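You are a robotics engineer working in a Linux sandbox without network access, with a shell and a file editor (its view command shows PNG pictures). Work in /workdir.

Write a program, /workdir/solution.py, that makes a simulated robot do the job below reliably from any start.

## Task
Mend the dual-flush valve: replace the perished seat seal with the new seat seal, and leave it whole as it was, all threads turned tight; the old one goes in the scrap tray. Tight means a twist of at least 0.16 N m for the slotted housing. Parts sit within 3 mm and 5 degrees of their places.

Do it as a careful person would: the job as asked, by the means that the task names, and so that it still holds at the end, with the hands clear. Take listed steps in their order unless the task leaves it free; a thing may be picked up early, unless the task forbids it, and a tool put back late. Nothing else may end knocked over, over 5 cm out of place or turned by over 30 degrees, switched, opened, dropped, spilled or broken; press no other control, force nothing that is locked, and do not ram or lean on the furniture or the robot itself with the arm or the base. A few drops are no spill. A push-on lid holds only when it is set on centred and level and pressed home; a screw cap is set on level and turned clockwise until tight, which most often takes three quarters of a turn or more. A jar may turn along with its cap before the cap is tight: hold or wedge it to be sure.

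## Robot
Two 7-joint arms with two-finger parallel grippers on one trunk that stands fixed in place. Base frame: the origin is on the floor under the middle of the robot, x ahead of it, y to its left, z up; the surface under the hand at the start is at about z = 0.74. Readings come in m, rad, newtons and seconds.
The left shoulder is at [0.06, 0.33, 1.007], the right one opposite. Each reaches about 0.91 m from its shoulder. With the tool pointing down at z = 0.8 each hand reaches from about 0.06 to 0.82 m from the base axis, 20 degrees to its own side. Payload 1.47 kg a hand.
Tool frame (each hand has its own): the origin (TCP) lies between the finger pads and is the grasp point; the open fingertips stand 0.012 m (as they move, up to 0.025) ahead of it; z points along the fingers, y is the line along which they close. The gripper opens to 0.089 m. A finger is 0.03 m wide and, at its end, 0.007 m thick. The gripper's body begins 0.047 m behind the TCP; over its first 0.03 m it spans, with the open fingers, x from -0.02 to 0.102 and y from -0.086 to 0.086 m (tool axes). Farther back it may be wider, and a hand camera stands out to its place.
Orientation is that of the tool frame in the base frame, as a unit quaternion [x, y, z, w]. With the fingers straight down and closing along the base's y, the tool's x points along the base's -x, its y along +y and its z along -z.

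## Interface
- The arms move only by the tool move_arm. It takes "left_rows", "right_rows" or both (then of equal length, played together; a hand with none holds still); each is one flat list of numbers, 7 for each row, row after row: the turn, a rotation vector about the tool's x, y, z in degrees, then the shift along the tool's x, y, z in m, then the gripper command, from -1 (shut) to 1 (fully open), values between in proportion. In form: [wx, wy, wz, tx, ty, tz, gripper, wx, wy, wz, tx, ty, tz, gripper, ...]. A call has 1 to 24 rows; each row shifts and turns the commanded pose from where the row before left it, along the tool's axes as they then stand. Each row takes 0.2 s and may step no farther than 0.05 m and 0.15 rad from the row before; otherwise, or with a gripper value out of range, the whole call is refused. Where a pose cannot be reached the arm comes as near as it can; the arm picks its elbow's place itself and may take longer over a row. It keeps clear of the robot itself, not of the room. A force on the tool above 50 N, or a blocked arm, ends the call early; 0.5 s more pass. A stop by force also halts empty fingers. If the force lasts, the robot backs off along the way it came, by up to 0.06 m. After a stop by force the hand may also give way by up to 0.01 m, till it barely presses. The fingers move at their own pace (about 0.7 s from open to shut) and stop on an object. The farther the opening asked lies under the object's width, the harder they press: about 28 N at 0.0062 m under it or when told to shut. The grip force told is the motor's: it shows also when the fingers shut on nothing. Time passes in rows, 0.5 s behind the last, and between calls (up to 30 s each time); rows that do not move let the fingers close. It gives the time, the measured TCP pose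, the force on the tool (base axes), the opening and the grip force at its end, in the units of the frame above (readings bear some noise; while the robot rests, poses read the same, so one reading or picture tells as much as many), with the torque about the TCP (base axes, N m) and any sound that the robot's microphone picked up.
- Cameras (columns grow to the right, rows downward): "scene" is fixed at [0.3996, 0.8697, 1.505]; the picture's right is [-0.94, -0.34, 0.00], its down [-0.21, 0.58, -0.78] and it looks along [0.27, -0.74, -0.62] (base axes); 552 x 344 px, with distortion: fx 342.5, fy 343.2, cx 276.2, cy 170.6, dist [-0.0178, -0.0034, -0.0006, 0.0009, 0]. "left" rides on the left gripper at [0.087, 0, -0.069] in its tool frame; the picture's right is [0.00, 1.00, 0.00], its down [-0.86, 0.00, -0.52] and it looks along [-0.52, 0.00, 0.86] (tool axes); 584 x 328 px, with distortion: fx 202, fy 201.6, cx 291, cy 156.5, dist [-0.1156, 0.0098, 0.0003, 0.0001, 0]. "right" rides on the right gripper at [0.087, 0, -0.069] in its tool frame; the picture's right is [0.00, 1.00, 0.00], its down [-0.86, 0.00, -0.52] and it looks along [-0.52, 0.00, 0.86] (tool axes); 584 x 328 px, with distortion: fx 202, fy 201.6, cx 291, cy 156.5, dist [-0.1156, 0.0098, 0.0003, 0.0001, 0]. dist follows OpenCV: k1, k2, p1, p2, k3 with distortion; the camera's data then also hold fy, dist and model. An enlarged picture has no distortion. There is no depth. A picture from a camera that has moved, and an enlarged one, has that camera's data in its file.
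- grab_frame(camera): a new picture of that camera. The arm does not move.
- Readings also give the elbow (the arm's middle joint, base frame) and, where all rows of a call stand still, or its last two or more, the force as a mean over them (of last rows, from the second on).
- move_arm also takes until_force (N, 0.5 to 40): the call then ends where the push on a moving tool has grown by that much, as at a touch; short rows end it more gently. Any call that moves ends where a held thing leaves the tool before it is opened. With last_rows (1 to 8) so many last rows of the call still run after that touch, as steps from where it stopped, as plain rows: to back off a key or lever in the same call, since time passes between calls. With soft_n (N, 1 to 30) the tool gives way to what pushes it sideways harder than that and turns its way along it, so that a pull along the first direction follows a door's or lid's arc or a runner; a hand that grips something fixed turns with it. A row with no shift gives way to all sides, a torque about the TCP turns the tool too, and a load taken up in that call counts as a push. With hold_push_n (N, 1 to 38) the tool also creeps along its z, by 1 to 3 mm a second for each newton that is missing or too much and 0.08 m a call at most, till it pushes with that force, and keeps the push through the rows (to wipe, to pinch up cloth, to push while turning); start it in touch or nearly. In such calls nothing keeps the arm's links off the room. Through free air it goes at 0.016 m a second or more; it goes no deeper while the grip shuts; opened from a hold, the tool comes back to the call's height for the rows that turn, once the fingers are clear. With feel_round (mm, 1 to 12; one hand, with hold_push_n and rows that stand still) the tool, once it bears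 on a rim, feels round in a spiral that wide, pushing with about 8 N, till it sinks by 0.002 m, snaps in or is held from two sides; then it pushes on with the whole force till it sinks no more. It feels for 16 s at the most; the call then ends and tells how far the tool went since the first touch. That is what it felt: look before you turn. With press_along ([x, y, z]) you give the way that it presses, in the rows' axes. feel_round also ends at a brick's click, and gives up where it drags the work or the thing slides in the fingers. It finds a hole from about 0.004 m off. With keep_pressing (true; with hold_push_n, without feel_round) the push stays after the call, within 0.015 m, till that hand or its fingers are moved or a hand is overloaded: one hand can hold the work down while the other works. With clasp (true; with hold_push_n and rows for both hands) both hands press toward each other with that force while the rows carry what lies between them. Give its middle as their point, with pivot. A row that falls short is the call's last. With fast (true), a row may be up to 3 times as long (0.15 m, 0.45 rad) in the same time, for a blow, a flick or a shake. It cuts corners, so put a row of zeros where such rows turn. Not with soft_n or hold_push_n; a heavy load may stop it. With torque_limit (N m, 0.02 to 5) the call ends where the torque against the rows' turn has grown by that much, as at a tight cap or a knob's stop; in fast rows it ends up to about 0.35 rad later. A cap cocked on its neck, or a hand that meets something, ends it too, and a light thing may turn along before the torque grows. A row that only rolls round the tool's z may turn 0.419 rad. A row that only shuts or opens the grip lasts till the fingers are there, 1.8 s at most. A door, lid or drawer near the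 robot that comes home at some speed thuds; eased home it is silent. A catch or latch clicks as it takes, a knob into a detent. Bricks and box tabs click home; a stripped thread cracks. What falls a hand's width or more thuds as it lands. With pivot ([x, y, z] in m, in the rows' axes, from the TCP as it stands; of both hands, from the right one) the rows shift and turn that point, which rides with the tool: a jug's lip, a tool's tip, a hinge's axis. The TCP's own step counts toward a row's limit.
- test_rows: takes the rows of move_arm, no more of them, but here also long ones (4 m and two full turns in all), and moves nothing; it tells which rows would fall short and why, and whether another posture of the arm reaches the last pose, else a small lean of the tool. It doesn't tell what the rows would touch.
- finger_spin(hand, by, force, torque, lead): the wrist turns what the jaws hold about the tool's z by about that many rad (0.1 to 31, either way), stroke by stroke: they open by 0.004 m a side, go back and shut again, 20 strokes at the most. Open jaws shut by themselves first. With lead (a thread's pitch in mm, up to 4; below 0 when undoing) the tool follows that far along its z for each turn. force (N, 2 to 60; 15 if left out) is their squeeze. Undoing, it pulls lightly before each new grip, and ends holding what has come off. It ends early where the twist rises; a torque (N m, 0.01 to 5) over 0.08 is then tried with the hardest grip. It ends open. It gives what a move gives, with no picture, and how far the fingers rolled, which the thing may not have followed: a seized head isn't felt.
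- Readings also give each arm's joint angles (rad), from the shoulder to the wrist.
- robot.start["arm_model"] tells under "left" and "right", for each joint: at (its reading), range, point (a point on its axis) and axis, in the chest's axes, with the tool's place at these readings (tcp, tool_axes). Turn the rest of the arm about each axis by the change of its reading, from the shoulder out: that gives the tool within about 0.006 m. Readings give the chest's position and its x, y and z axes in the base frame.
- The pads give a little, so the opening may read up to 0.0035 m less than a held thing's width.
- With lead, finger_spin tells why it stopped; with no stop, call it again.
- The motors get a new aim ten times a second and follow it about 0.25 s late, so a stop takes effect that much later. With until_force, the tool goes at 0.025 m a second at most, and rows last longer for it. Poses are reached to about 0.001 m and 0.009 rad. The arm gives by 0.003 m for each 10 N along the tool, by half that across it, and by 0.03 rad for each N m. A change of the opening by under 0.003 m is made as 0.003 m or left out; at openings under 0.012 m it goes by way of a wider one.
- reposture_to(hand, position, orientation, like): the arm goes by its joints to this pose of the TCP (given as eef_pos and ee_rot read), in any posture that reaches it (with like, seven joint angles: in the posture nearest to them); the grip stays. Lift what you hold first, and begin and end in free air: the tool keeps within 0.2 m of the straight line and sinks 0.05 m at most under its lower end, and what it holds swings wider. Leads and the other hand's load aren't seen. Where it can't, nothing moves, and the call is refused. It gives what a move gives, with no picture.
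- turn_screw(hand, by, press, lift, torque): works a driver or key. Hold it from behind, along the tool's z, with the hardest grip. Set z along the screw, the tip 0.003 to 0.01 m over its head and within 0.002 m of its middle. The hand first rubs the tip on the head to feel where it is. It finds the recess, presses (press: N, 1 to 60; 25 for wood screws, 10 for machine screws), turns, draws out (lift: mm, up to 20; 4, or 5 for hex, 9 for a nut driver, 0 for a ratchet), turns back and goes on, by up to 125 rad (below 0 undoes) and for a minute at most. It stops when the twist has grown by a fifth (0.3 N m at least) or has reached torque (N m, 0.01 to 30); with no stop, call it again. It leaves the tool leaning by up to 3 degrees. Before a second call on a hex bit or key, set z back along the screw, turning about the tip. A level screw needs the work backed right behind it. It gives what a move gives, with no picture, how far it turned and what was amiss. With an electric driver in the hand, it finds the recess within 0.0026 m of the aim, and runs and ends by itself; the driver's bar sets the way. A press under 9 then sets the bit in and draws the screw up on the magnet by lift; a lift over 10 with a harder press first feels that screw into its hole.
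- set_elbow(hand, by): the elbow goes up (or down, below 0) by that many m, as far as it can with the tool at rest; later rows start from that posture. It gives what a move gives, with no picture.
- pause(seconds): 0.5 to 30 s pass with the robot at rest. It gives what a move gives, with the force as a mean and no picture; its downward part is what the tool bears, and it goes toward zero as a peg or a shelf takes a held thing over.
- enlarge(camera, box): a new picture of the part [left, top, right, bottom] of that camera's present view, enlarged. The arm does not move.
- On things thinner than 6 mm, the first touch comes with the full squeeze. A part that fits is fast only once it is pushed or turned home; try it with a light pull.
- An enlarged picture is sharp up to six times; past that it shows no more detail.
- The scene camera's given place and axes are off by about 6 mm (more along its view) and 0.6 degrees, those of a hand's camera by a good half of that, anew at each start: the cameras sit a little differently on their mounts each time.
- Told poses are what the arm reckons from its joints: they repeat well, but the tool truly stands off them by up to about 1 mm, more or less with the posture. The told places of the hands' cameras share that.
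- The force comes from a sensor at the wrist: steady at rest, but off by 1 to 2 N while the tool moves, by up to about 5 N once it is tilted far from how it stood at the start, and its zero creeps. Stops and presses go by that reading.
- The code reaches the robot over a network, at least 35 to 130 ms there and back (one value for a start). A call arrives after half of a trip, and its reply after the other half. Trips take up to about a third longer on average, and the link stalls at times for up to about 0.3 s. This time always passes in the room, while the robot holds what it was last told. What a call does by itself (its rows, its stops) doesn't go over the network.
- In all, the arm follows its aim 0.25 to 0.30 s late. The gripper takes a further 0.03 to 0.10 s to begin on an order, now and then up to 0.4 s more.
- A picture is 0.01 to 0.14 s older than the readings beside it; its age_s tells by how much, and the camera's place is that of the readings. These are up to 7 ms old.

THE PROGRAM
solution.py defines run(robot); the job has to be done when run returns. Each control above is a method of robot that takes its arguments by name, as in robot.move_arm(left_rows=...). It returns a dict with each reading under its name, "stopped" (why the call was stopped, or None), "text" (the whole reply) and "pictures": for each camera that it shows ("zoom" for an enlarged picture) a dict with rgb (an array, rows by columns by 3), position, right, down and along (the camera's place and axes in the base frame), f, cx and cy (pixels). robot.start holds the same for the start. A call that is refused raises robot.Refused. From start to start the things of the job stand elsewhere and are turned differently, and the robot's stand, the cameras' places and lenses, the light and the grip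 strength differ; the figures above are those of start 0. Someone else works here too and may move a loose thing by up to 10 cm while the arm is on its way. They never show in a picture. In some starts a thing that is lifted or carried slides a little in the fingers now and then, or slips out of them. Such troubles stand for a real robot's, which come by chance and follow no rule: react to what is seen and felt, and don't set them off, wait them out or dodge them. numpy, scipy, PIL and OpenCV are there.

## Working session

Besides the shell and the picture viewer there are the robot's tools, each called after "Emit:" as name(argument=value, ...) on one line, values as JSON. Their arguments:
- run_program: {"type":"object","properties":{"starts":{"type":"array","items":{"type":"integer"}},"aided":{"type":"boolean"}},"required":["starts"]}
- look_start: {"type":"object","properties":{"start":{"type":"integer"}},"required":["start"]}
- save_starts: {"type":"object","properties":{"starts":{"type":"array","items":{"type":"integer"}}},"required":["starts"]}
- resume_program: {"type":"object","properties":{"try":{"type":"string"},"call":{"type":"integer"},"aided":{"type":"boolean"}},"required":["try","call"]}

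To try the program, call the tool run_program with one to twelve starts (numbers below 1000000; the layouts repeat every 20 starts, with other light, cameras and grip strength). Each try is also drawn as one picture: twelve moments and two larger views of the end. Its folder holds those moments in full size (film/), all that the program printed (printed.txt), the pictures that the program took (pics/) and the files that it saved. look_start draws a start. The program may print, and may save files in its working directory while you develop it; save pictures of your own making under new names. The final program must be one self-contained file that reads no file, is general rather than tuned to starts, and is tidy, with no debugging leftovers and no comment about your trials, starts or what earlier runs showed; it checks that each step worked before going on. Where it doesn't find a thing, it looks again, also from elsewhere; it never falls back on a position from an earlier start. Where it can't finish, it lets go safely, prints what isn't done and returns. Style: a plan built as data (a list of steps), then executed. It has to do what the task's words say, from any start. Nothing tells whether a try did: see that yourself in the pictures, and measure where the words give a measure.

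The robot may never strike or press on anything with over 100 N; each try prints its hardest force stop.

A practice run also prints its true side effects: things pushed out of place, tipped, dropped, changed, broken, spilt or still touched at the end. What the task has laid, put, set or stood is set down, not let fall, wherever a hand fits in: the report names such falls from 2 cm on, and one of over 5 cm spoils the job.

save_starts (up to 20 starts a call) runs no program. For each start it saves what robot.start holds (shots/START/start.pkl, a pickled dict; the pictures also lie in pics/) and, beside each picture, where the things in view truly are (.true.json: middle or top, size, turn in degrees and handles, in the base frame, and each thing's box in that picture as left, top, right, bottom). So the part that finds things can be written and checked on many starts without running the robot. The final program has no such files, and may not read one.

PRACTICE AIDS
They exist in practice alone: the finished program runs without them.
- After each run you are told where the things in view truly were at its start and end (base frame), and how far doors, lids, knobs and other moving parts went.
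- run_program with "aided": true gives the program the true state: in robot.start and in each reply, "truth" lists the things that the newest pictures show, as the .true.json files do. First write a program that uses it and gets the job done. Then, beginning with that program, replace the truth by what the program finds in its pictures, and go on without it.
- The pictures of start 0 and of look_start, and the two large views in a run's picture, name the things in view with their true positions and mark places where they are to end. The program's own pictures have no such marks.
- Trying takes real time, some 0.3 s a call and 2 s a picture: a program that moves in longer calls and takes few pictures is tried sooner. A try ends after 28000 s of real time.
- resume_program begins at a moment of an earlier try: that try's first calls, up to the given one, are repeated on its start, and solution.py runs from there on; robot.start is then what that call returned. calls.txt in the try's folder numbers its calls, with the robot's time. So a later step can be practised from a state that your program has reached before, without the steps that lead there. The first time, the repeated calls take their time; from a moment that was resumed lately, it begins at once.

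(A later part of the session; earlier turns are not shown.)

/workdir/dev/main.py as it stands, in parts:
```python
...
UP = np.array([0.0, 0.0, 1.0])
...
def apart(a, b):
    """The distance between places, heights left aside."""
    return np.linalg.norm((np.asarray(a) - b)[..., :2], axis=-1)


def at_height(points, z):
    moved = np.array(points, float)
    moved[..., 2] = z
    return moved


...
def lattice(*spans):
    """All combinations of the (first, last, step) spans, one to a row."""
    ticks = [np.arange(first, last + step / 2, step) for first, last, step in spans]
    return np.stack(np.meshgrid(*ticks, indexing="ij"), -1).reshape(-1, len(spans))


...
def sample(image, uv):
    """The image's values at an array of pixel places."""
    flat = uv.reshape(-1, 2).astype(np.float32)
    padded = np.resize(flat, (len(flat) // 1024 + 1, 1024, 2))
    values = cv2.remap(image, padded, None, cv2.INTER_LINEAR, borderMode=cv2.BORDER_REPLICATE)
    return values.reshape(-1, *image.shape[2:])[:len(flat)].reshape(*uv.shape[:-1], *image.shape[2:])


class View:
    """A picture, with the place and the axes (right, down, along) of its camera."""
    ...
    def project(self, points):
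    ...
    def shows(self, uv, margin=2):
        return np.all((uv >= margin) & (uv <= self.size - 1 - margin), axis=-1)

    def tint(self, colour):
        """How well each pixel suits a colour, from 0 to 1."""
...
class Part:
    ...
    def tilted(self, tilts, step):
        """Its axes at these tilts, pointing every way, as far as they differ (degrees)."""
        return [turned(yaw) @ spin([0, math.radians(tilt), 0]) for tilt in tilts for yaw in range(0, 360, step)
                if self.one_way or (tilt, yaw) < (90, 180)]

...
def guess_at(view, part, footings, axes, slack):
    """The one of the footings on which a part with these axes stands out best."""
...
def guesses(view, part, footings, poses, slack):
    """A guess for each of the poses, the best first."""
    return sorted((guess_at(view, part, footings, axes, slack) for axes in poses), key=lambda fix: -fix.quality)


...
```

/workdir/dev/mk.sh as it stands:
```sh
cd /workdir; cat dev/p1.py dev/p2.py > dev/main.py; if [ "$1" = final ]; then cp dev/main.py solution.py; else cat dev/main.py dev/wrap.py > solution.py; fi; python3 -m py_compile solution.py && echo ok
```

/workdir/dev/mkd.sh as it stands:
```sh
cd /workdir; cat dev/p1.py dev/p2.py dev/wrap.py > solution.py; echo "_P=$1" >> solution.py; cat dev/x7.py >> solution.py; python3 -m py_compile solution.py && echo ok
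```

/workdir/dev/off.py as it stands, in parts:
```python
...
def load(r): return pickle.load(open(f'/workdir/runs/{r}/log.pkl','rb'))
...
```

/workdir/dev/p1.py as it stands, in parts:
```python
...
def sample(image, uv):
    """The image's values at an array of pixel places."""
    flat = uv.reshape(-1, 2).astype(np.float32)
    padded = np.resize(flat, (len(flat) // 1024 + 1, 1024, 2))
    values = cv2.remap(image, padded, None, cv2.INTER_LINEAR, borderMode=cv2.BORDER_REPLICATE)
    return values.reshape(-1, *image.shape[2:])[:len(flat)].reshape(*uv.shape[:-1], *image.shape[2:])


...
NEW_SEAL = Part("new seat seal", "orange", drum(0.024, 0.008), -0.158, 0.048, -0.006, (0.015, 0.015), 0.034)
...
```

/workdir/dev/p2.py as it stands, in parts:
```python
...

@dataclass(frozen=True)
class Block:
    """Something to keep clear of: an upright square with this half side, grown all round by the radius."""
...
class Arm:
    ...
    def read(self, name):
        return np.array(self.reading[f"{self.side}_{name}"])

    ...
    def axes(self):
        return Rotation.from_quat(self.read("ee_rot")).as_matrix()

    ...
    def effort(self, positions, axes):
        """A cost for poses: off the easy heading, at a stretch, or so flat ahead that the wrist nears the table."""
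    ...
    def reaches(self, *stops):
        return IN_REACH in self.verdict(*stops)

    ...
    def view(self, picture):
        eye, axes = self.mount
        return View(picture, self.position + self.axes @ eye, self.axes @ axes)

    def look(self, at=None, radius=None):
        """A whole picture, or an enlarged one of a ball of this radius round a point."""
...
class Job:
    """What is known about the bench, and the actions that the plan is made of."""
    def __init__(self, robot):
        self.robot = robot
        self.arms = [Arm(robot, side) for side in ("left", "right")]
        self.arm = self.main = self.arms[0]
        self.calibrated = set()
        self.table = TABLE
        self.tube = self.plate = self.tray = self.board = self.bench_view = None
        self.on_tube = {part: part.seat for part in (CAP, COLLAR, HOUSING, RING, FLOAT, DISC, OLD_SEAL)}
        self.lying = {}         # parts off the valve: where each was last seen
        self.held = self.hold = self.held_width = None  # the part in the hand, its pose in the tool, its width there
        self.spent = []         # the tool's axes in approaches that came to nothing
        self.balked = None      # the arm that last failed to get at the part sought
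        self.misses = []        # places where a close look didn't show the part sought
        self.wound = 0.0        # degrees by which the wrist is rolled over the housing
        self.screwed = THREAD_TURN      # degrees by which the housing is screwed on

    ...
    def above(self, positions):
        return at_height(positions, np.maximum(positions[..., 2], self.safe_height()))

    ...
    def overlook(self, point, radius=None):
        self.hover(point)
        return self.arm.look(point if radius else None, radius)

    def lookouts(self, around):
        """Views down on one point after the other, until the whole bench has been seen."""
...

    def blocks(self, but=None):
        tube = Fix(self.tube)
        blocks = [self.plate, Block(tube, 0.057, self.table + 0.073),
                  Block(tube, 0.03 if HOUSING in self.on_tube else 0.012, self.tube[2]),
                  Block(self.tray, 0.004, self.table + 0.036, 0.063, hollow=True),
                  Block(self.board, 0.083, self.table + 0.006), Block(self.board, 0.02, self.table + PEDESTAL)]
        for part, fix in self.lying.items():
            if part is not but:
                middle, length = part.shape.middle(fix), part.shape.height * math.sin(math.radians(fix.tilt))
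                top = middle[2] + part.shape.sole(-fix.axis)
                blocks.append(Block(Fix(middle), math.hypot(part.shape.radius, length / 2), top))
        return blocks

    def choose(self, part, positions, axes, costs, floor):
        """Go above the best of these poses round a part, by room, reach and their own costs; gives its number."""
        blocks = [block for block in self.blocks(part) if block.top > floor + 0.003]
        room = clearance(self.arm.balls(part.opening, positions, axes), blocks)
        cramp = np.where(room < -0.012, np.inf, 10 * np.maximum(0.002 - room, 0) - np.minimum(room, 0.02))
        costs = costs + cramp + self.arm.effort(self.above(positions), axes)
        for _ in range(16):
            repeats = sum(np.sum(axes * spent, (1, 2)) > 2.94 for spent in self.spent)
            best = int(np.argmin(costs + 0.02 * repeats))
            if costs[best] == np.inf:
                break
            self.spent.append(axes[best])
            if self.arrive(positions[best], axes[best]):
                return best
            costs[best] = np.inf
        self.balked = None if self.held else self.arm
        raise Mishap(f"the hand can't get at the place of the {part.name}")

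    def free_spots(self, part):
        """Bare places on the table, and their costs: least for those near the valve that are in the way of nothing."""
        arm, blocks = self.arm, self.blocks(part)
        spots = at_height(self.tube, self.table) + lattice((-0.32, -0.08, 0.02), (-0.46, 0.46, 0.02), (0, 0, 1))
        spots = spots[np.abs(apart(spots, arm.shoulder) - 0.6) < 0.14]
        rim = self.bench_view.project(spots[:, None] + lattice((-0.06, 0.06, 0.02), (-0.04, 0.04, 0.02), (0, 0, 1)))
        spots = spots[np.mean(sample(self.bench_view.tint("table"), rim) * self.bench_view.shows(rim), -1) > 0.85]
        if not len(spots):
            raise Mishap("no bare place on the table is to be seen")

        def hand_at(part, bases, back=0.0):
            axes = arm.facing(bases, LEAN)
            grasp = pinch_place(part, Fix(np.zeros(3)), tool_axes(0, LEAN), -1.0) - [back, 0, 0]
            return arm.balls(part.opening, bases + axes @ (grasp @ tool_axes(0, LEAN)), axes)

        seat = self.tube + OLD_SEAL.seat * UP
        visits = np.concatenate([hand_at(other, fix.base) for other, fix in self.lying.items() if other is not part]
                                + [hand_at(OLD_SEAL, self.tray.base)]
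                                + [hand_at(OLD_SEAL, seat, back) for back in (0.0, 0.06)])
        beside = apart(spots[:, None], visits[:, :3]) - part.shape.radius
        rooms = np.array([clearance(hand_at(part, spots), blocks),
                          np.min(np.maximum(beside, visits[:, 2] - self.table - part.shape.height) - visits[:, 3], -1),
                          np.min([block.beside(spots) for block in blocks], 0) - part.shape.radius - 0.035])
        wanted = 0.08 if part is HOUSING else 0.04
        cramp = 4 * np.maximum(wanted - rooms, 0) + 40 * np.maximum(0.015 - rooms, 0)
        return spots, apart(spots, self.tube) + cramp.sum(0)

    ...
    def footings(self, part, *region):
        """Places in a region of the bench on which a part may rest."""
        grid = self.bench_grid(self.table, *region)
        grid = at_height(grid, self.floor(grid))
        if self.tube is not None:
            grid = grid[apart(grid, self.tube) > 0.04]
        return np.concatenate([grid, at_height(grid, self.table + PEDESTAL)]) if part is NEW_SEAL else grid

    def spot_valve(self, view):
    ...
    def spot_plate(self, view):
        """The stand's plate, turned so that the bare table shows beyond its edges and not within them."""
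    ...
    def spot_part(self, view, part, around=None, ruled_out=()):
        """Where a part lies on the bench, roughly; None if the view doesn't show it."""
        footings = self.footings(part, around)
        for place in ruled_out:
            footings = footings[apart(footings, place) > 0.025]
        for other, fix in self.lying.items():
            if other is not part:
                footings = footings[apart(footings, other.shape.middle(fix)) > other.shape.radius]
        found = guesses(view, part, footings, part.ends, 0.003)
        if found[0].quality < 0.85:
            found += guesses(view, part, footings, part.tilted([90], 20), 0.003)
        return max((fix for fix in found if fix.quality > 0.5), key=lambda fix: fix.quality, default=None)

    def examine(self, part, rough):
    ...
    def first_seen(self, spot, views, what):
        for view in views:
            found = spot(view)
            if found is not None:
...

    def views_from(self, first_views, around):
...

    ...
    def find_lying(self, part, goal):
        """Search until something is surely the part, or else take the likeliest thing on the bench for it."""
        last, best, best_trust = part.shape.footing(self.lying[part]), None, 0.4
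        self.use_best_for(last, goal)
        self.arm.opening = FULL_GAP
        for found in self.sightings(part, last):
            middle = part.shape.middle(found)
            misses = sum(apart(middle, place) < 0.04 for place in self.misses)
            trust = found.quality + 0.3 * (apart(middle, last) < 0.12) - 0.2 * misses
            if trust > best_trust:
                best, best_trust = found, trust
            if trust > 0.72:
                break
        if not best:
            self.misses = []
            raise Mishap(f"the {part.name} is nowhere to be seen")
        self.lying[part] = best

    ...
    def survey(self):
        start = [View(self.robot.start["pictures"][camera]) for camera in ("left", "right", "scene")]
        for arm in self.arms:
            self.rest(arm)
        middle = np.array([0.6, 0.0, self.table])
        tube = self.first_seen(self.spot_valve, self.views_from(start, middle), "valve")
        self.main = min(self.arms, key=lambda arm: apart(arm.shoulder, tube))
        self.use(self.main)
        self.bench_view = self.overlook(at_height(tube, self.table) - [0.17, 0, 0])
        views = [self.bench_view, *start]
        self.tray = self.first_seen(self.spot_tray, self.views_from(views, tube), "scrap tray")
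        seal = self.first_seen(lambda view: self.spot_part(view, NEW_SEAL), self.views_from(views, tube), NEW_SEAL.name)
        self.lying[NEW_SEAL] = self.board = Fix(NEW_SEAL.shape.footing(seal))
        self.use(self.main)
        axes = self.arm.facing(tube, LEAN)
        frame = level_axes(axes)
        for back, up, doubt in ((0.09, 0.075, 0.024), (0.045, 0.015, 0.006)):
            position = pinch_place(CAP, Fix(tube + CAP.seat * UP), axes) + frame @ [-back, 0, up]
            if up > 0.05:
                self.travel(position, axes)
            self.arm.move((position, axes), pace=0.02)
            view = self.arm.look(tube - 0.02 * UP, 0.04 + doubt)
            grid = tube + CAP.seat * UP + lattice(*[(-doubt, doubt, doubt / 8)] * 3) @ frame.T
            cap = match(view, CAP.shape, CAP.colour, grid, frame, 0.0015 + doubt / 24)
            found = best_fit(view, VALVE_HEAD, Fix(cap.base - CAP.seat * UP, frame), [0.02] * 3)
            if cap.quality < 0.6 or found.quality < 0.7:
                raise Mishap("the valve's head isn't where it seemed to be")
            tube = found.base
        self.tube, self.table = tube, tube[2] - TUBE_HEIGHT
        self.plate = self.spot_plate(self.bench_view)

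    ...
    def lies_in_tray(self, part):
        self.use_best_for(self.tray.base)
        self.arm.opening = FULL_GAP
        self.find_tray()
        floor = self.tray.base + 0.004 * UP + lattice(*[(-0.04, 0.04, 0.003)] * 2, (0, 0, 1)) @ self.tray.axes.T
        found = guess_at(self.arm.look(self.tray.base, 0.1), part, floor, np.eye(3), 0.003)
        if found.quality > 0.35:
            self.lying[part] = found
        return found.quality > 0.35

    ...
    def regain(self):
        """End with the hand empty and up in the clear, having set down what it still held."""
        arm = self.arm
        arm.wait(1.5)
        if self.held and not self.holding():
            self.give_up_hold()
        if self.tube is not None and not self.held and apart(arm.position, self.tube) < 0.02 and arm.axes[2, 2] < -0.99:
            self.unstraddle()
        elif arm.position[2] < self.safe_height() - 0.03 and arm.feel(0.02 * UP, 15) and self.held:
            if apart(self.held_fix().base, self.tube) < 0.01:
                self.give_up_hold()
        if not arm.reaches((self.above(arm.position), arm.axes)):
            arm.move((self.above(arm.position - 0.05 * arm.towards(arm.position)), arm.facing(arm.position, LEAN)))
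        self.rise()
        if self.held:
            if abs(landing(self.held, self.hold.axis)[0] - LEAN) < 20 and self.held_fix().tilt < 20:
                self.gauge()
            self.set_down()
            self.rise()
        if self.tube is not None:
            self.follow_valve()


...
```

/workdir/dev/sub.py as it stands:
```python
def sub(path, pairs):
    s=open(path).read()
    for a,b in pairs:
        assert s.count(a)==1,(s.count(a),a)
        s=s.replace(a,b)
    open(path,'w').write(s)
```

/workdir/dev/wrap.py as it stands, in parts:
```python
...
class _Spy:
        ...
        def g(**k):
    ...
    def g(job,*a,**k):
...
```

View /workdir/m.png

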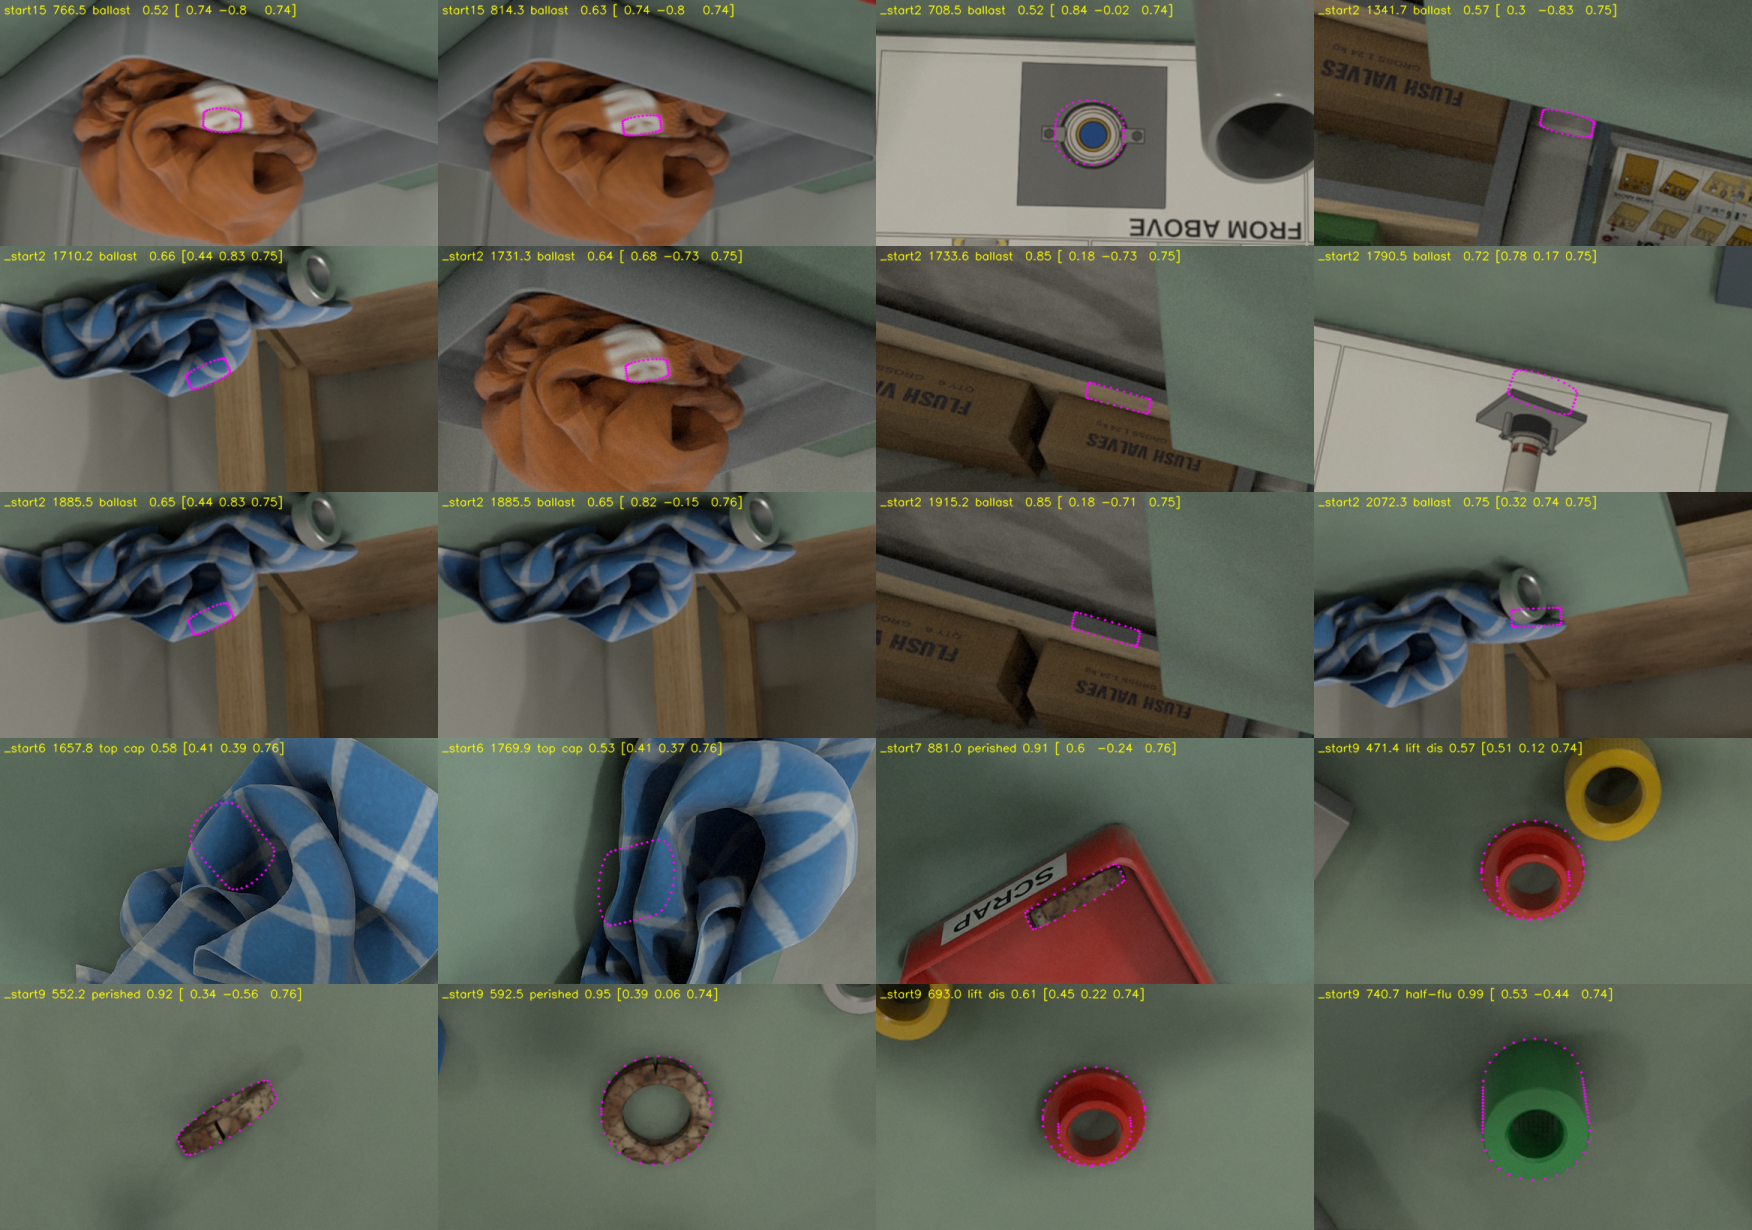

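```bash
cd /workdir; cp dev/p2.py dev/p2_v4.py; python3 - <<'E'
import sys; sys.path.insert(0,'dev')
from sub import sub
sub('dev/p2.py',[
("""        self.tube = self.plate = self.tray = self.board = self.bench_view = None
""","""        self.tube = self.plate = self.tray = self.board = None
        self.first_views = [View(robot.start["pictures"][camera]) for camera in ("left", "right", "scene")]
"""),
("""    def blocks(self, but=None):
""","""    def was_bare(self, points):
        \"\"\"Whether one of the first views showed the bare table at these places.\"\"\"
        spots = [(view, view.project(at_height(points, self.table))) for view in self.first_views]
        return np.any([view.shows(uv) & (sample(view.tint("table"), uv) > 0.5) for view, uv in spots], 0)

    def blocks(self, but=None):
"""),
("""        rim = self.bench_view.project(spots[:, None] + lattice((-0.06, 0.06, 0.02), (-0.04, 0.04, 0.02), (0, 0, 1)))
        spots = spots[np.mean(sample(self.bench_view.tint("table"), rim) * self.bench_view.shows(rim), -1) > 0.85]
""","""        spots = spots[self.was_bare(spots[:, None] + lattice(*[(-0.06, 0.06, 0.02)] * 2, (0, 0, 1))).mean(-1) > 0.9]
"""),
("""        costs = costs + cramp + self.arm.effort(self.above(positions), axes)
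""","""        loaded = self.above(positions) + (0.0 if self.held else max(part.pinch, 0.0)) * UP
        costs = costs + cramp + self.arm.effort(loaded, axes)
"""),
("""        if self.tube is not None:
            grid = grid[apart(grid, self.tube) > 0.04]
""","""        if self.tube is not None:
            fittings = apart(grid[:, None], [self.tube, self.tray.base, self.board.base])
            grid = grid[(fittings[:, 0] > 0.04) & (self.was_bare(grid) | (fittings.min(-1) < 0.12))]
"""),
("""            trust = found.quality + 0.3 * (apart(middle, last) < 0.12) - 0.2 * misses
""","""            trust = found.quality + 0.3 * (apart(middle, last) < 0.12) + 0.25 * self.was_bare(middle) - 0.2 * misses
"""),
("if trust > 0.72:","if trust > 0.82:"),
("""        start = [View(self.robot.start["pictures"][camera]) for camera in ("left", "right", "scene")]
        for arm in self.arms:
""","""        for arm in self.arms:
"""),
("self.views_from(start, middle)","self.views_from(self.first_views, middle)"),
("""        self.bench_view = self.overlook(at_height(tube, self.table) - [0.17, 0, 0])
        views = [self.bench_view, *start]
""","""        bench = self.overlook(at_height(tube, self.table) - [0.17, 0, 0])
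        views = self.first_views = [bench, *self.first_views]
"""),
("self.spot_plate(self.bench_view)","self.spot_plate(bench)"),
("""        floor = self.tray.base + 0.004 * UP + lattice(*[(-0.04, 0.04, 0.003)] * 2, (0, 0, 1)) @ self.tray.axes.T
        found = guess_at(self.arm.look(self.tray.base, 0.1), part, floor, np.eye(3), 0.003)
""","""        floor = self.tray.base + 0.004 * UP + lattice(*[(-0.054, 0.054, 0.003)] * 2, (0, 0, 1)) @ self.tray.axes.T
        found = guesses(self.arm.look(self.tray.base, 0.1), part, floor, part.ends + part.tilted([90], 30), 0.003)[0]
"""),
("""        if not arm.reaches((self.above(arm.position), arm.axes)):
""","""        if not arm.reaches((self.above(arm.position) + 0.02 * UP, arm.axes)):
"""),
])
E
grep -n "bench_view" dev/*.py | grep -v "_v[0-9]" | grep -v main.py
```

```text
dev/jo.py:12:    j.tray=Fix(*s['tray'][1:]); j.board=Fix(*s['board'][1:]); j.bench_view=View(*s['bench_view'][1:]); j.on_tube={}
```

```bash
cd /workdir; for r in runs/03[3-9]*; do awk '/# take off the top cap/{exit} /spot new/{print $4,$5,$7,$8,$9}' $r/dev.txt 2>/dev/null | tr '\n' ';'; echo; done | sort -k2 | cut -c1-150 | head -12
cat > dev/t15.py <<'E'
import sys,glob,pickle; sys.path.insert(0,'/workdir/dev')
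exec(open('/workdir/dev/p1.py').read()+open('/workdir/dev/p2.py').read())
for s in range(20):
    st=pickle.load(open(f'/workdir/shots/{s}/start.pkl','rb'))
    class R: start=st
    j=Job(R); out=[]
    views=j.first_views
    r=[x for x in sorted(glob.glob(f'/workdir/runs/03[3-9]_start*')) if int(x.split('start')[1])%20==s]
    if r:
        L=pickle.load(open(r[-1]+'/log.pkl','rb')); e=[e for e in L if e['tag']=='overlook'][0]
        p,Rr=e['pose']; eye,ax=e['mount']; views=[View(e['pic'],p+Rr@eye,Rr@ax)]+views
    for v in views:
        f=j.spot_part(v,NEW_SEAL); g=f and j.spot_part(v,NEW_SEAL,None,[f.base])
        out.append((f and (round(f.quality,2),f.base[:2].round(2).tolist()),g and round(g.quality,2)))
    print(s,out)
E
python3 dev/t15.py
```

```text
t=10.3 q=0.59 err=[-348.3, -864.3, 4.0];
t=11.3 q=0.68 err=[-2.2, -2.2, 4.0];
t=9.9 q=0.69 err=[-12.2, -6.0, 4.0];
t=9.8 q=0.72 err=[-3.2, -4.0, 0.0];
t=12.9 q=0.73 err=[-10.3, -4.9, 4.0];
t=10.4 q=0.74 err=[-11.7, -3.4, 4.0];
t=10.4 q=0.74 err=[-7.2, -5.3, 4.0];
t=10.3 q=0.75 err=[-2.5, -1.2, 0.0];
t=9.7 q=0.75 err=[-4.9, -0.8, 0.0];
t=9.7 q=0.76 err=[-3.2, -4.0, 0.0];
t=10.5 q=0.76 err=[-6.1, -1.9, 0.0];
t=9.9 q=0.78 err=[0.0, 0.0, 0.0];
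0 [((0.9, [0.62, 0.45]), 0.98), ((0.7, [0.61, 0.45]), None), ((0.88, [0.61, 0.43]), 0.83), ((0.76, [0.62, 0.46]), None)]
1 [((0.95, [0.68, 0.12]), 0.68), ((0.77, [0.66, 0.12]), 0.62), ((0.91, [0.67, 0.12]), 0.74), ((0.69, [0.69, 0.13]), 0.53)]
2 [((0.76, [0.6, 0.24]), 0.69), ((0.61, [0.6, 0.24]), None), ((0.81, [0.58, 0.21]), 0.57), ((0.59, [0.59, 0.25]), 0.53)]
3 [((0.74, [0.6, 0.27]), 0.6), ((0.68, [0.61, 0.28]), None), ((0.87, [0.59, 0.25]), 0.62), ((0.76, [0.6, 0.26]), 0.72)]
4 [((0.9, [0.67, 0.09]), 0.66), ((0.84, [0.67, 0.09]), None), ((0.9, [0.65, 0.08]), 0.73), ((0.73, [0.67, 0.1]), 0.53)]
5 [((0.89, [0.62, 0.43]), 0.81), ((0.85, [0.6, 0.42]), 0.7), ((0.89, [0.6, 0.4]), 0.8), ((0.72, [0.62, 0.41]), 0.53)]
6 [((0.92, [0.63, -0.05]), 0.9), ((0.74, [0.63, -0.04]), 0.6), ((0.88, [0.64, -0.05]), 0.69), ((0.62, [0.65, -0.04]), None)]
7 [((0.91, [0.63, 0.36]), 0.58), ((0.79, [0.62, 0.36]), 0.67), ((0.86, [0.63, 0.37]), 0.59), ((0.57, [0.66, 0.38]), None)]
8 [((0.87, [0.66, 0.19]), 0.63), ((0.65, [0.65, 0.19]), 0.53), ((0.86, [0.64, 0.17]), 0.77), ((0.65, [0.65, 0.2]), None)]
9 [((0.75, [0.63, 0.26]), 0.65), ((0.65, [0.64, 0.26]), None), ((0.88, [0.61, 0.24]), 0.74), ((0.57, [0.64, 0.27]), 0.54)]
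10 [((0.91, [0.65, 0.12]), 0.71), ((0.95, [0.63, 0.11]), 0.68), ((0.83, [0.63, 0.1]), 0.63), ((0.7, [0.67, 0.12]), 0.54)]
11 [((0.86, [0.62, 0.31]), 0.71), ((0.76, [0.62, 0.31]), None), ((0.95, [0.61, 0.28]), 0.76), ((0.82, [0.62, 0.31]), 0.58)]
12 [((0.95, [0.6, 0.55]), 0.7), ((0.6, [0.6, 0.57]), 0.51), ((0.71, [0.6, 0.55]), 0.69), ((0.59, [0.62, 0.57]), 0.55)]
13 [((0.82, [0.72, 0.45]), 0.72), ((0.86, [0.69, 0.44]), 0.69), ((0.82, [0.69, 0.42]), 0.81), ((0.57, [0.71, 0.44]), 0.55)]
14 [((0.59, [0.68, -0.65]), 0.59), ((0.8, [0.59, 0.28]), None), ((0.9, [0.58, 0.25]), 0.83), ((0.84, [0.57, 0.25]), 0.8)]
15 [((0.79, [0.65, 0.15]), 0.63), ((0.65, [0.66, 0.16]), None), ((0.72, [0.64, 0.14]), 0.59), ((0.56, [0.63, 0.12]), 0.55)]
16 [((0.84, [0.61, 0.22]), 0.67), ((0.77, [0.61, 0.21]), None), ((0.78, [0.6, 0.2]), 0.67), ((0.65, [0.62, 0.22]), 0.5)]
17 [((0.87, [0.69, 0.21]), 0.73), ((0.84, [0.72, 0.2]), 0.82), ((0.9, [0.69, 0.21]), 0.83), ((0.83, [0.69, 0.21]), 0.61)]
18 [((0.91, [0.63, 0.3]), 0.53), ((0.89, [0.65, 0.31]), 0.51), ((0.92, [0.63, 0.28]), 0.78), ((0.72, [0.62, 0.27]), 0.71)]
19 [((0.82, [0.65, 0.09]), 0.59), ((0.84, [0.63, 0.09]), 0.83), ((0.9, [0.66, 0.09]), 0.55), ((0.74, [0.65, 0.1]), None)]
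```

```bash
cd /workdir; python3 - <<'E'
import sys; sys.path.insert(0,'dev')
from sub import sub
sub('dev/p2.py',[
("""        if self.tube is not None:
            fittings = apart(grid[:, None], [self.tube, self.tray.base, self.board.base])
            grid = grid[(fittings[:, 0] > 0.04) & (self.was_bare(grid) | (fittings.min(-1) < 0.12))]
""","""        if self.tube is not None:
            grid = grid[apart(grid, self.tube) > 0.04]
"""),
("""        footings = self.footings(part, around)
        for place in ruled_out:
""","""        footings = self.footings(part, around)
        if self.tube is not None:       # the clutter round the work has patches of every colour
            on_fittings = apart(footings[:, None], [self.tube, self.tray.base, self.board.base]).min(-1) < 0.12
            footings = footings[self.was_bare(footings) | on_fittings]
        for place in ruled_out:
"""),
("""        found = guesses(view, part, footings, part.ends, 0.003)
        if found[0].quality < 0.85:
""","""        if not len(footings):
            return None
        found = guesses(view, part, footings, part.ends, 0.003)
        if found[0].quality < 0.85:
"""),
("""        return max((fix for fix in found if fix.quality > 0.5), key=lambda fix: fix.quality, default=None)
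""","""        return best_of(found, 0.5)
"""),
("""        seal = self.first_seen(lambda view: self.spot_part(view, NEW_SEAL), self.views_from(views, tube), NEW_SEAL.name)
""","""        seal = best_of([self.spot_part(view, NEW_SEAL) for view in views], 0.65) or self.first_seen(
            lambda view: best_of([self.spot_part(view, NEW_SEAL)], 0.65), self.lookouts(tube), NEW_SEAL.name)
"""),
])
sub('dev/p1.py',[("""@dataclass(frozen=True)
class Shape:""","""def best_of(fixes, least):
    \"\"\"The best of the fixes that are better than least; None if there is none.\"\"\"
    return max((fix for fix in fixes if fix and fix.quality > least), key=lambda fix: fix.quality, default=None)


@dataclass(frozen=True)
class Shape:""")])
E
for r in runs/03[3-9]*; do awk '/# take off the top cap/{exit} /  tray/{print}' $r/dev.txt 2>/dev/null | tr '\n' ';'; echo; done | python3 -c "
import sys,re
v=[]
for l in sys.stdin:
    m=re.findall(r'\[(\S+), (\S+)\], (\S+)\)',l)
    if m: v.append((max(abs(float(x)) for x in m[-1][:2]),l.strip()))
print(len(v),sorted(v)[-5:])"; sh dev/mk.sh; awk 'length>120' dev/main.py
```

```text
62 [(9.4, 'tray ([3.3, -9.4], 0);'), (9.6, 'tray ([2.4, -9.6], -1);'), (10.0, 'tray ([10.0, -6.2], -1);'), (10.0, 'tray ([10.0, -6.8], -1);'), (12.2, 'tray ([4.0, -12.2], 1);')]
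ok
```

Emit:
run_program(starts=[79,80,81,82,83,84,85,86,87,88,89,94], aided=true)

```text
start 79: the program ran to its end; ended at 312 s after 205 calls; force stops 0; side effects: none; picture: runs/041_start79/film.png
truly, at the start (base frame, m): new seat seal middle [0.658, 0.099, 0.76], turned -81.0 degrees; stop collar middle [0.66, -0.19, 0.934], turned -90.0 degrees; slotted housing middle [0.66, -0.19, 0.865], turned -90.0 degrees; top cap middle [0.66, -0.19, 0.974], turned -90.0 degrees; scrap top [0.641, -0.515, 0.744], turned -76.0 degrees
truly, at the end (base frame, m): new seat seal middle [0.658, 0.099, 0.76], turned -81.0 degrees; half-flush float middle [0.483, -0.55, 0.76], turned -130.0 degrees; ballast ring middle [0.462, 0.011, 0.746], turned -63.0 degrees; stop collar middle [0.522, -0.35, 0.749], turned -105.0 degrees; slotted housing middle [0.441, 0.211, 0.8], turned -32.0 degrees; top cap middle [0.481, -0.128, 0.751], turned -77.0 degrees; perished seat seal middle [0.634, -0.513, 0.748], turned -112.0 degrees; scrap top [0.642, -0.515, 0.744], turned -76.0 degrees; new seal board middle [0.648, 0.098, 0.75], turned -81.0 degrees; repair stand middle [0.66, -0.19, 0.859], turned -90.0 degrees
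TypeError: reshape() takes exactly 1 argument (0 given)

start 80: the program ran to its end; ended at 329 s after 202 calls; force stops 0; side effects: none; picture: runs/041_start80/film.png
truly, at the start (base frame, m): new seat seal middle [0.623, 0.455, 0.76], turned -83.0 degrees; stop collar middle [0.61, 0.16, 0.934], turned -90.0 degrees; slotted housing middle [0.61, 0.16, 0.865], turned -90.0 degrees; top cap middle [0.61, 0.16, 0.974], turned -90.0 degrees; perished seat seal middle [0.61, 0.16, 0.825], turned -90.0 degrees; scrap top [0.612, -0.101, 0.744], turned -57.0 degrees
truly, at the end (base frame, m): new seat seal middle [0.623, 0.455, 0.76], turned -83.0 degrees; lift disc middle [0.291, -0.299, 0.748], turned -143.0 degrees; half-flush float middle [0.332, -0.2, 0.76], turned -136.0 degrees; ballast ring middle [0.472, 0.561, 0.746], turned -44.0 degrees; stop collar middle [0.39, -0.079, 0.749], turned -124.0 degrees; slotted housing middle [0.452, -0.239, 0.8], turned -113.0 degrees; top cap middle [0.45, 0.041, 0.751], turned -109.0 degrees; perished seat seal middle [0.608, -0.094, 0.748], turned -109.0 degrees; scrap top [0.612, -0.101, 0.744], turned -57.0 degrees; new seal board middle [0.613, 0.454, 0.75], turned -83.0 degrees; repair stand middle [0.61, 0.16, 0.859], turned -90.0 degrees
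TypeError: reshape() takes exactly 1 argument (0 given)

start 81: the program ran to its end; ended at 316 s after 205 calls; force stops 0; side effects: none; picture: runs/041_start81/film.png
truly, at the start (base frame, m): new seat seal middle [0.684, 0.12, 0.76], turned -103.0 degrees; stop collar middle [0.66, -0.19, 0.934], turned -90.0 degrees; slotted housing middle [0.66, -0.19, 0.865], turned -90.0 degrees; top cap middle [0.66, -0.19, 0.974], turned -90.0 degrees; scrap top [0.666, -0.514, 0.744], turned -127.0 degrees
truly, at the end (base frame, m): new seat seal middle [0.684, 0.12, 0.76], turned -103.0 degrees; lift disc middle [0.34, 0.189, 0.748], turned -41.0 degrees; half-flush float middle [0.442, 0.111, 0.76], turned -54.0 degrees; ballast ring middle [0.478, -0.01, 0.746], turned -65.0 degrees; stop collar middle [0.519, -0.35, 0.749], turned -106.0 degrees; slotted housing middle [0.442, -0.589, 0.8], turned -121.0 degrees; top cap middle [0.479, -0.129, 0.751], turned -77.0 degrees; perished seat seal middle [0.659, -0.507, 0.748], turned -118.0 degrees; scrap top [0.666, -0.514, 0.744], turned -127.0 degrees; new seal board middle [0.674, 0.122, 0.75], turned -103.0 degrees; repair stand middle [0.66, -0.19, 0.859], turned -90.0 degrees
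TypeError: reshape() takes exactly 1 argument (0 given)

start 82: the program ran to its end; ended at 330 s after 205 calls; force stops 0; side effects: none; picture: runs/041_start82/film.png
truly, at the start (base frame, m): new seat seal middle [0.599, 0.244, 0.76], turned -64.0 degrees; stop collar middle [0.61, -0.04, 0.934], turned -90.0 degrees; slotted housing middle [0.61, -0.04, 0.865], turned -90.0 degrees; top cap middle [0.61, -0.04, 0.974], turned -90.0 degrees; scrap top [0.649, -0.351, 0.744], turned -115.0 degrees
truly, at the end (base frame, m): new seat seal middle [0.599, 0.244, 0.76], turned -64.0 degrees; lift disc middle [0.509, -0.48, 0.748], turned -136.0 degrees; half-flush float middle [0.291, 0.16, 0.76], turned -53.0 degrees; ballast ring middle [0.429, 0.08, 0.746], turned -71.0 degrees; stop collar middle [0.51, -0.221, 0.749], turned -104.0 degrees; slotted housing middle [0.351, 0.3, 0.8], turned -37.0 degrees; top cap middle [0.431, -0.039, 0.751], turned -80.0 degrees; perished seat seal middle [0.642, -0.35, 0.748], turned -119.0 degrees; scrap top [0.649, -0.351, 0.744], turned -115.0 degrees; repair stand middle [0.61, -0.04, 0.859], turned -90.0 degrees; new seal board middle [0.59, 0.24, 0.75], turned -64.0 degrees; dual-flush valve leaflet middle [0.856, 0.085, 0.873], turned -77.0 degrees
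TypeError: reshape() takes exactly 1 argument (0 given)

start 83: the program ran to its end; ended at 331 s after 212 calls; force stops 0; side effects: none; picture: runs/041_start83/film.png
truly, at the start (base frame, m): new seat seal middle [0.608, 0.276, 0.76], turned -63.0 degrees; stop collar middle [0.61, -0.04, 0.934], turned -90.0 degrees; slotted housing middle [0.61, -0.04, 0.865], turned -90.0 degrees; top cap middle [0.61, -0.04, 0.974], turned -90.0 degrees; perished seat seal middle [0.61, -0.04, 0.825], turned -90.0 degrees; scrap top [0.659, -0.313, 0.744], turned -70.0 degrees
truly, at the end (base frame, m): new seat seal middle [0.608, 0.276, 0.76], turned -63.0 degrees; lift disc middle [0.331, 0.14, 0.748], turned -58.0 degrees; half-flush float middle [0.53, -0.42, 0.76], turned -129.0 degrees; ballast ring middle [0.51, -0.199, 0.746], turned -102.0 degrees; stop collar middle [0.452, 0.101, 0.749], turned -70.0 degrees; slotted housing middle [0.291, 0.261, 0.8], turned -32.0 degrees; top cap middle [0.429, -0.041, 0.751], turned -80.0 degrees; perished seat seal middle [0.653, -0.315, 0.748], turned -117.0 degrees; scrap top [0.659, -0.313, 0.744], turned -70.0 degrees; new seal board middle [0.6, 0.272, 0.75], turned -63.0 degrees; repair stand middle [0.61, -0.04, 0.859], turned -90.0 degrees
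TypeError: reshape() takes exactly 1 argument (0 given)

start 84: the program ran to its end; ended at 49 s after 51 calls; force stops 0; side effects: none; picture: runs/041_start84/film.png
truly, at the start (base frame, m): new seat seal middle [0.676, 0.093, 0.76], turned -84.0 degrees; stop collar middle [0.66, -0.19, 0.934], turned -90.0 degrees; slotted housing middle [0.66, -0.19, 0.865], turned -90.0 degrees; top cap middle [0.66, -0.19, 0.974], turned -90.0 degrees; perished seat seal middle [0.66, -0.19, 0.825], turned -90.0 degrees; scrap top [0.68, -0.416, 0.744], turned -89.0 degrees
truly, at the end (base frame, m): new seat seal middle [0.676, 0.093, 0.76], turned -84.0 degrees; stop collar middle [0.66, -0.19, 0.934], turned -90.0 degrees; slotted housing middle [0.66, -0.19, 0.865], turned -90.0 degrees; top cap middle [0.587, -0.047, 0.751], turned 54.0 degrees; perished seat seal middle [0.66, -0.19, 0.825], turned -90.0 degrees; scrap top [0.68, -0.416, 0.744], turned -89.0 degrees; repair stand middle [0.66, -0.19, 0.859], turned -90.0 degrees
Trouble while trying to take off the top cap: stopped in row 15 (right hand): the held thing left the tool; the commanded pose is now the measured one
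TypeError: reshape() takes exactly 1 argument (0 given)

start 85: the program ran to its end; ended at 328 s after 202 calls; force stops 0; side effects: none; picture: runs/041_start85/film.png
truly, at the start (base frame, m): new seat seal middle [0.623, 0.428, 0.76], turned -80.0 degrees; stop collar middle [0.61, 0.16, 0.934], turned -90.0 degrees; slotted housing middle [0.61, 0.16, 0.865], turned -90.0 degrees; top cap middle [0.61, 0.16, 0.974], turned -90.0 degrees; perished seat seal middle [0.61, 0.16, 0.825], turned -90.0 degrees; scrap top [0.593, -0.108, 0.744], turned -75.0 degrees
truly, at the end (base frame, m): new seat seal middle [0.623, 0.428, 0.76], turned -80.0 degrees; lift disc middle [0.471, -0.239, 0.748], turned -158.0 degrees; half-flush float middle [0.29, -0.299, 0.76], turned -142.0 degrees; ballast ring middle [0.372, -0.2, 0.746], turned -133.0 degrees; stop collar middle [0.39, -0.08, 0.749], turned -123.0 degrees; top cap middle [0.45, 0.039, 0.751], turned -110.0 degrees; perished seat seal middle [0.587, -0.105, 0.748], turned -121.0 degrees; scrap top [0.593, -0.108, 0.744], turned -75.0 degrees; new seal board middle [0.613, 0.427, 0.75], turned -80.0 degrees; repair stand middle [0.61, 0.16, 0.859], turned -90.0 degrees
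TypeError: reshape() takes exactly 1 argument (0 given)

start 86: the program ran to its end; ended at 329 s after 214 calls; force stops 0; side effects: none; picture: runs/041_start86/film.png
truly, at the start (base frame, m): new seat seal middle [0.654, -0.029, 0.76], turned -91.0 degrees; stop collar middle [0.61, -0.34, 0.934], turned -90.0 degrees; slotted housing middle [0.61, -0.34, 0.865], turned -90.0 degrees; top cap middle [0.61, -0.34, 0.974], turned -90.0 degrees; scrap top [0.592, -0.584, 0.744], turned -75.0 degrees
truly, at the end (base frame, m): new seat seal middle [0.654, -0.029, 0.76], turned -91.0 degrees; lift disc middle [0.373, 0.02, 0.748], turned -64.0 degrees; half-flush float middle [0.351, -0.72, 0.76], turned -145.0 degrees; ballast ring middle [0.452, -0.081, 0.746], turned -57.0 degrees; stop collar middle [0.431, -0.62, 0.749], turned -127.0 degrees; slotted housing middle [0.469, 0.118, 0.8], turned -24.0 degrees; top cap middle [0.51, -0.181, 0.751], turned -71.0 degrees; perished seat seal middle [0.584, -0.582, 0.748], turned -109.0 degrees; scrap top [0.592, -0.584, 0.744], turned -75.0 degrees; new seal board middle [0.644, -0.029, 0.75], turned -91.0 degrees; repair stand middle [0.61, -0.34, 0.859], turned -90.0 degrees; dual-flush valve leaflet middle [0.883, -0.3, 0.873], turned -96.0 degrees
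TypeError: reshape() takes exactly 1 argument (0 given)

start 87: the program ran to its end; ended at 330 s after 212 calls; force stops 0; side effects: none; picture: runs/041_start87/film.png
truly, at the start (base frame, m): new seat seal middle [0.642, 0.372, 0.76], turned -82.0 degrees; stop collar middle [0.61, 0.06, 0.934], turned -90.0 degrees; slotted housing middle [0.61, 0.06, 0.865], turned -90.0 degrees; top cap middle [0.61, 0.06, 0.974], turned -90.0 degrees; scrap top [0.657, -0.233, 0.744], turned -59.0 degrees
truly, at the end (base frame, m): new seat seal middle [0.642, 0.372, 0.76], turned -82.0 degrees; lift disc middle [0.49, 0.499, 0.748], turned -42.0 degrees; half-flush float middle [0.29, -0.081, 0.76], turned -124.0 degrees; ballast ring middle [0.51, 0.22, 0.746], turned -77.0 degrees; stop collar middle [0.491, -0.122, 0.749], turned -110.0 degrees; slotted housing middle [0.352, -0.263, 0.8], turned -114.0 degrees; top cap middle [0.431, 0.04, 0.751], turned -102.0 degrees; perished seat seal middle [0.652, -0.236, 0.748], turned -114.0 degrees; scrap top [0.658, -0.233, 0.744], turned -59.0 degrees; new seal board middle [0.632, 0.37, 0.75], turned -82.0 degrees; repair stand middle [0.61, 0.06, 0.859], turned -90.0 degrees; dual-flush valve leaflet middle [0.862, 0.182, 0.873], turned -77.0 degrees
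TypeError: reshape() takes exactly 1 argument (0 given)

start 88: the program ran to its end; ended at 332 s after 224 calls; force stops 0; side effects: none; picture: runs/041_start88/film.png
truly, at the start (base frame, m): new seat seal middle [0.659, 0.198, 0.76], turned -94.0 degrees; stop collar middle [0.66, -0.09, 0.934], turned -90.0 degrees; slotted housing middle [0.66, -0.09, 0.865], turned -90.0 degrees; top cap middle [0.66, -0.09, 0.974], turned -90.0 degrees; scrap top [0.646, -0.344, 0.744], turned -64.0 degrees
truly, at the end (base frame, m): new seat seal middle [0.659, 0.198, 0.76], turned -94.0 degrees; lift disc middle [0.521, -0.451, 0.748], turned -127.0 degrees; half-flush float middle [0.419, 0.15, 0.76], turned -59.0 degrees; ballast ring middle [0.5, -0.19, 0.746], turned -94.0 degrees; stop collar middle [0.48, 0.03, 0.749], turned -72.0 degrees; slotted housing middle [0.401, 0.271, 0.8], turned -40.0 degrees; perished seat seal middle [0.638, -0.345, 0.748], turned -107.0 degrees; scrap top [0.647, -0.344, 0.744], turned -64.0 degrees; new seal board middle [0.649, 0.199, 0.75], turned -94.0 degrees; repair stand middle [0.66, -0.09, 0.859], turned -90.0 degrees
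Trouble while trying to take off the housing: stopped in row 6 (right hand): the held thing left the tool; the commanded pose is now the measured one
TypeError: reshape() takes exactly 1 argument (0 given)

start 89: the program ran to its end; ended at 324 s after 212 calls; force stops 0; side effects: none; picture: runs/041_start89/film.png
truly, at the start (base frame, m): new seat seal middle [0.635, 0.261, 0.76], turned -99.0 degrees; stop collar middle [0.61, -0.04, 0.934], turned -90.0 degrees; slotted housing middle [0.61, -0.04, 0.865], turned -90.0 degrees; top cap middle [0.61, -0.04, 0.974], turned -90.0 degrees; perished seat seal middle [0.61, -0.04, 0.825], turned -90.0 degrees; scrap top [0.617, -0.266, 0.744], turned -74.0 degrees
truly, at the end (base frame, m): new seat seal middle [0.635, 0.261, 0.76], turned -99.0 degrees; lift disc middle [0.431, 0.039, 0.748], turned -65.0 degrees; half-flush float middle [0.292, 0.14, 0.76], turned -54.0 degrees; ballast ring middle [0.531, -0.44, 0.746], turned -131.0 degrees; stop collar middle [0.449, 0.119, 0.749], turned -69.0 degrees; slotted housing middle [0.309, 0.26, 0.8], turned -35.0 degrees; top cap middle [0.432, -0.038, 0.751], turned -80.0 degrees; perished seat seal middle [0.608, -0.27, 0.748], turned -112.0 degrees; scrap top [0.617, -0.266, 0.744], turned -74.0 degrees; new seal board middle [0.625, 0.262, 0.75], turned -99.0 degrees; repair stand middle [0.61, -0.04, 0.859], turned -90.0 degrees
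TypeError: reshape() takes exactly 1 argument (0 given)

start 94: the program ran to its end; ended at 330 s after 214 calls; force stops 0; side effects: none; picture: runs/041_start94/film.png
truly, at the start (base frame, m): new seat seal middle [0.597, 0.278, 0.76], turned -55.0 degrees; stop collar middle [0.61, -0.04, 0.934], turned -90.0 degrees; slotted housing middle [0.61, -0.04, 0.865], turned -90.0 degrees; top cap middle [0.61, -0.04, 0.974], turned -90.0 degrees; perished seat seal middle [0.61, -0.04, 0.825], turned -90.0 degrees; scrap top [0.653, -0.28, 0.744], turned -89.0 degrees
truly, at the end (base frame, m): new seat seal middle [0.597, 0.278, 0.76], turned -55.0 degrees; lift disc middle [0.512, -0.181, 0.748], turned -100.0 degrees; stop collar middle [0.45, 0.119, 0.749], turned -69.0 degrees; slotted housing middle [0.51, -0.48, 0.8], turned -116.0 degrees; top cap middle [0.43, -0.04, 0.751], turned -80.0 degrees; perished seat seal middle [0.643, -0.281, 0.748], turned -113.0 degrees; scrap top [0.653, -0.279, 0.744], turned -89.0 degrees; new seal board middle [0.589, 0.272, 0.75], turned -55.0 degrees; repair stand middle [0.61, -0.04, 0.859], turned -90.0 degrees
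TypeError: reshape() takes exactly 1 argument (0 given)
```

```bash
cd /workdir; python3 - <<'E'
import sys; sys.path.insert(0,'dev')
from sub import sub
sub('dev/p1.py',[(".reshape(*uv.shape[:-1], *image.shape[2:])",".reshape(uv.shape[:-1] + image.shape[2:])")])
E
sh dev/mk.sh; python3 - <<'E'
import pickle
exec(open('/workdir/dev/main.py').read())
st=pickle.load(open('/workdir/shots/3/start.pkl','rb'))
class R: start=st
j=Job(R); print(j.was_bare(np.array([0.4,0,0.76])), 0.25*j.was_bare(np.array([0.61,-0.04,0.76])))
E
```

```text
ok
True 0.0
```

Emit:
run_program(starts=[84,94], aided=true)

```text
start 84: the program ran to its end; ended at 696 s after 471 calls; force stops 0; side effects: none; picture: runs/042_start84/film.png
truly, at the start (base frame, m): new seat seal middle [0.676, 0.093, 0.76], turned -84.0 degrees; stop collar middle [0.66, -0.19, 0.934], turned -90.0 degrees; slotted housing middle [0.66, -0.19, 0.865], turned -90.0 degrees; top cap middle [0.66, -0.19, 0.974], turned -90.0 degrees; perished seat seal middle [0.66, -0.19, 0.825], turned -90.0 degrees; scrap top [0.68, -0.416, 0.744], turned -89.0 degrees
truly, at the end (base frame, m): new seat seal middle [0.661, -0.189, 0.825], turned -105.0 degrees; stop collar middle [0.66, -0.189, 0.934], turned -85.0 degrees; slotted housing middle [0.66, -0.19, 0.865], turned -90.0 degrees; top cap middle [0.66, -0.19, 0.974], turned -89.0 degrees; perished seat seal middle [0.674, -0.419, 0.748], turned -110.0 degrees; scrap top [0.681, -0.416, 0.744], turned -89.0 degrees
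The valve is mended.

start 94: the program ran to its end; ended at 759 s after 494 calls; force stops 0; side effects: none; picture: runs/042_start94/film.png
truly, at the start (base frame, m): new seat seal middle [0.597, 0.278, 0.76], turned -55.0 degrees; stop collar middle [0.61, -0.04, 0.934], turned -90.0 degrees; slotted housing middle [0.61, -0.04, 0.865], turned -90.0 degrees; top cap middle [0.61, -0.04, 0.974], turned -90.0 degrees; perished seat seal middle [0.61, -0.04, 0.825], turned -90.0 degrees; scrap top [0.653, -0.28, 0.744], turned -89.0 degrees
truly, at the end (base frame, m): new seat seal middle [0.61, -0.04, 0.825], turned -83.0 degrees; stop collar middle [0.61, -0.04, 0.934], turned -90.0 degrees; slotted housing middle [0.61, -0.04, 0.865], turned -66.0 degrees; top cap middle [0.61, -0.04, 0.974], turned -90.0 degrees; perished seat seal middle [0.644, -0.283, 0.748], turned -113.0 degrees; scrap top [0.653, -0.28, 0.744], turned -89.0 degrees
Trouble while trying to take off the ballast ring: stopped in row 13 (right hand): the held thing left the tool; the commanded pose is now the measured one
The valve is mended.
```

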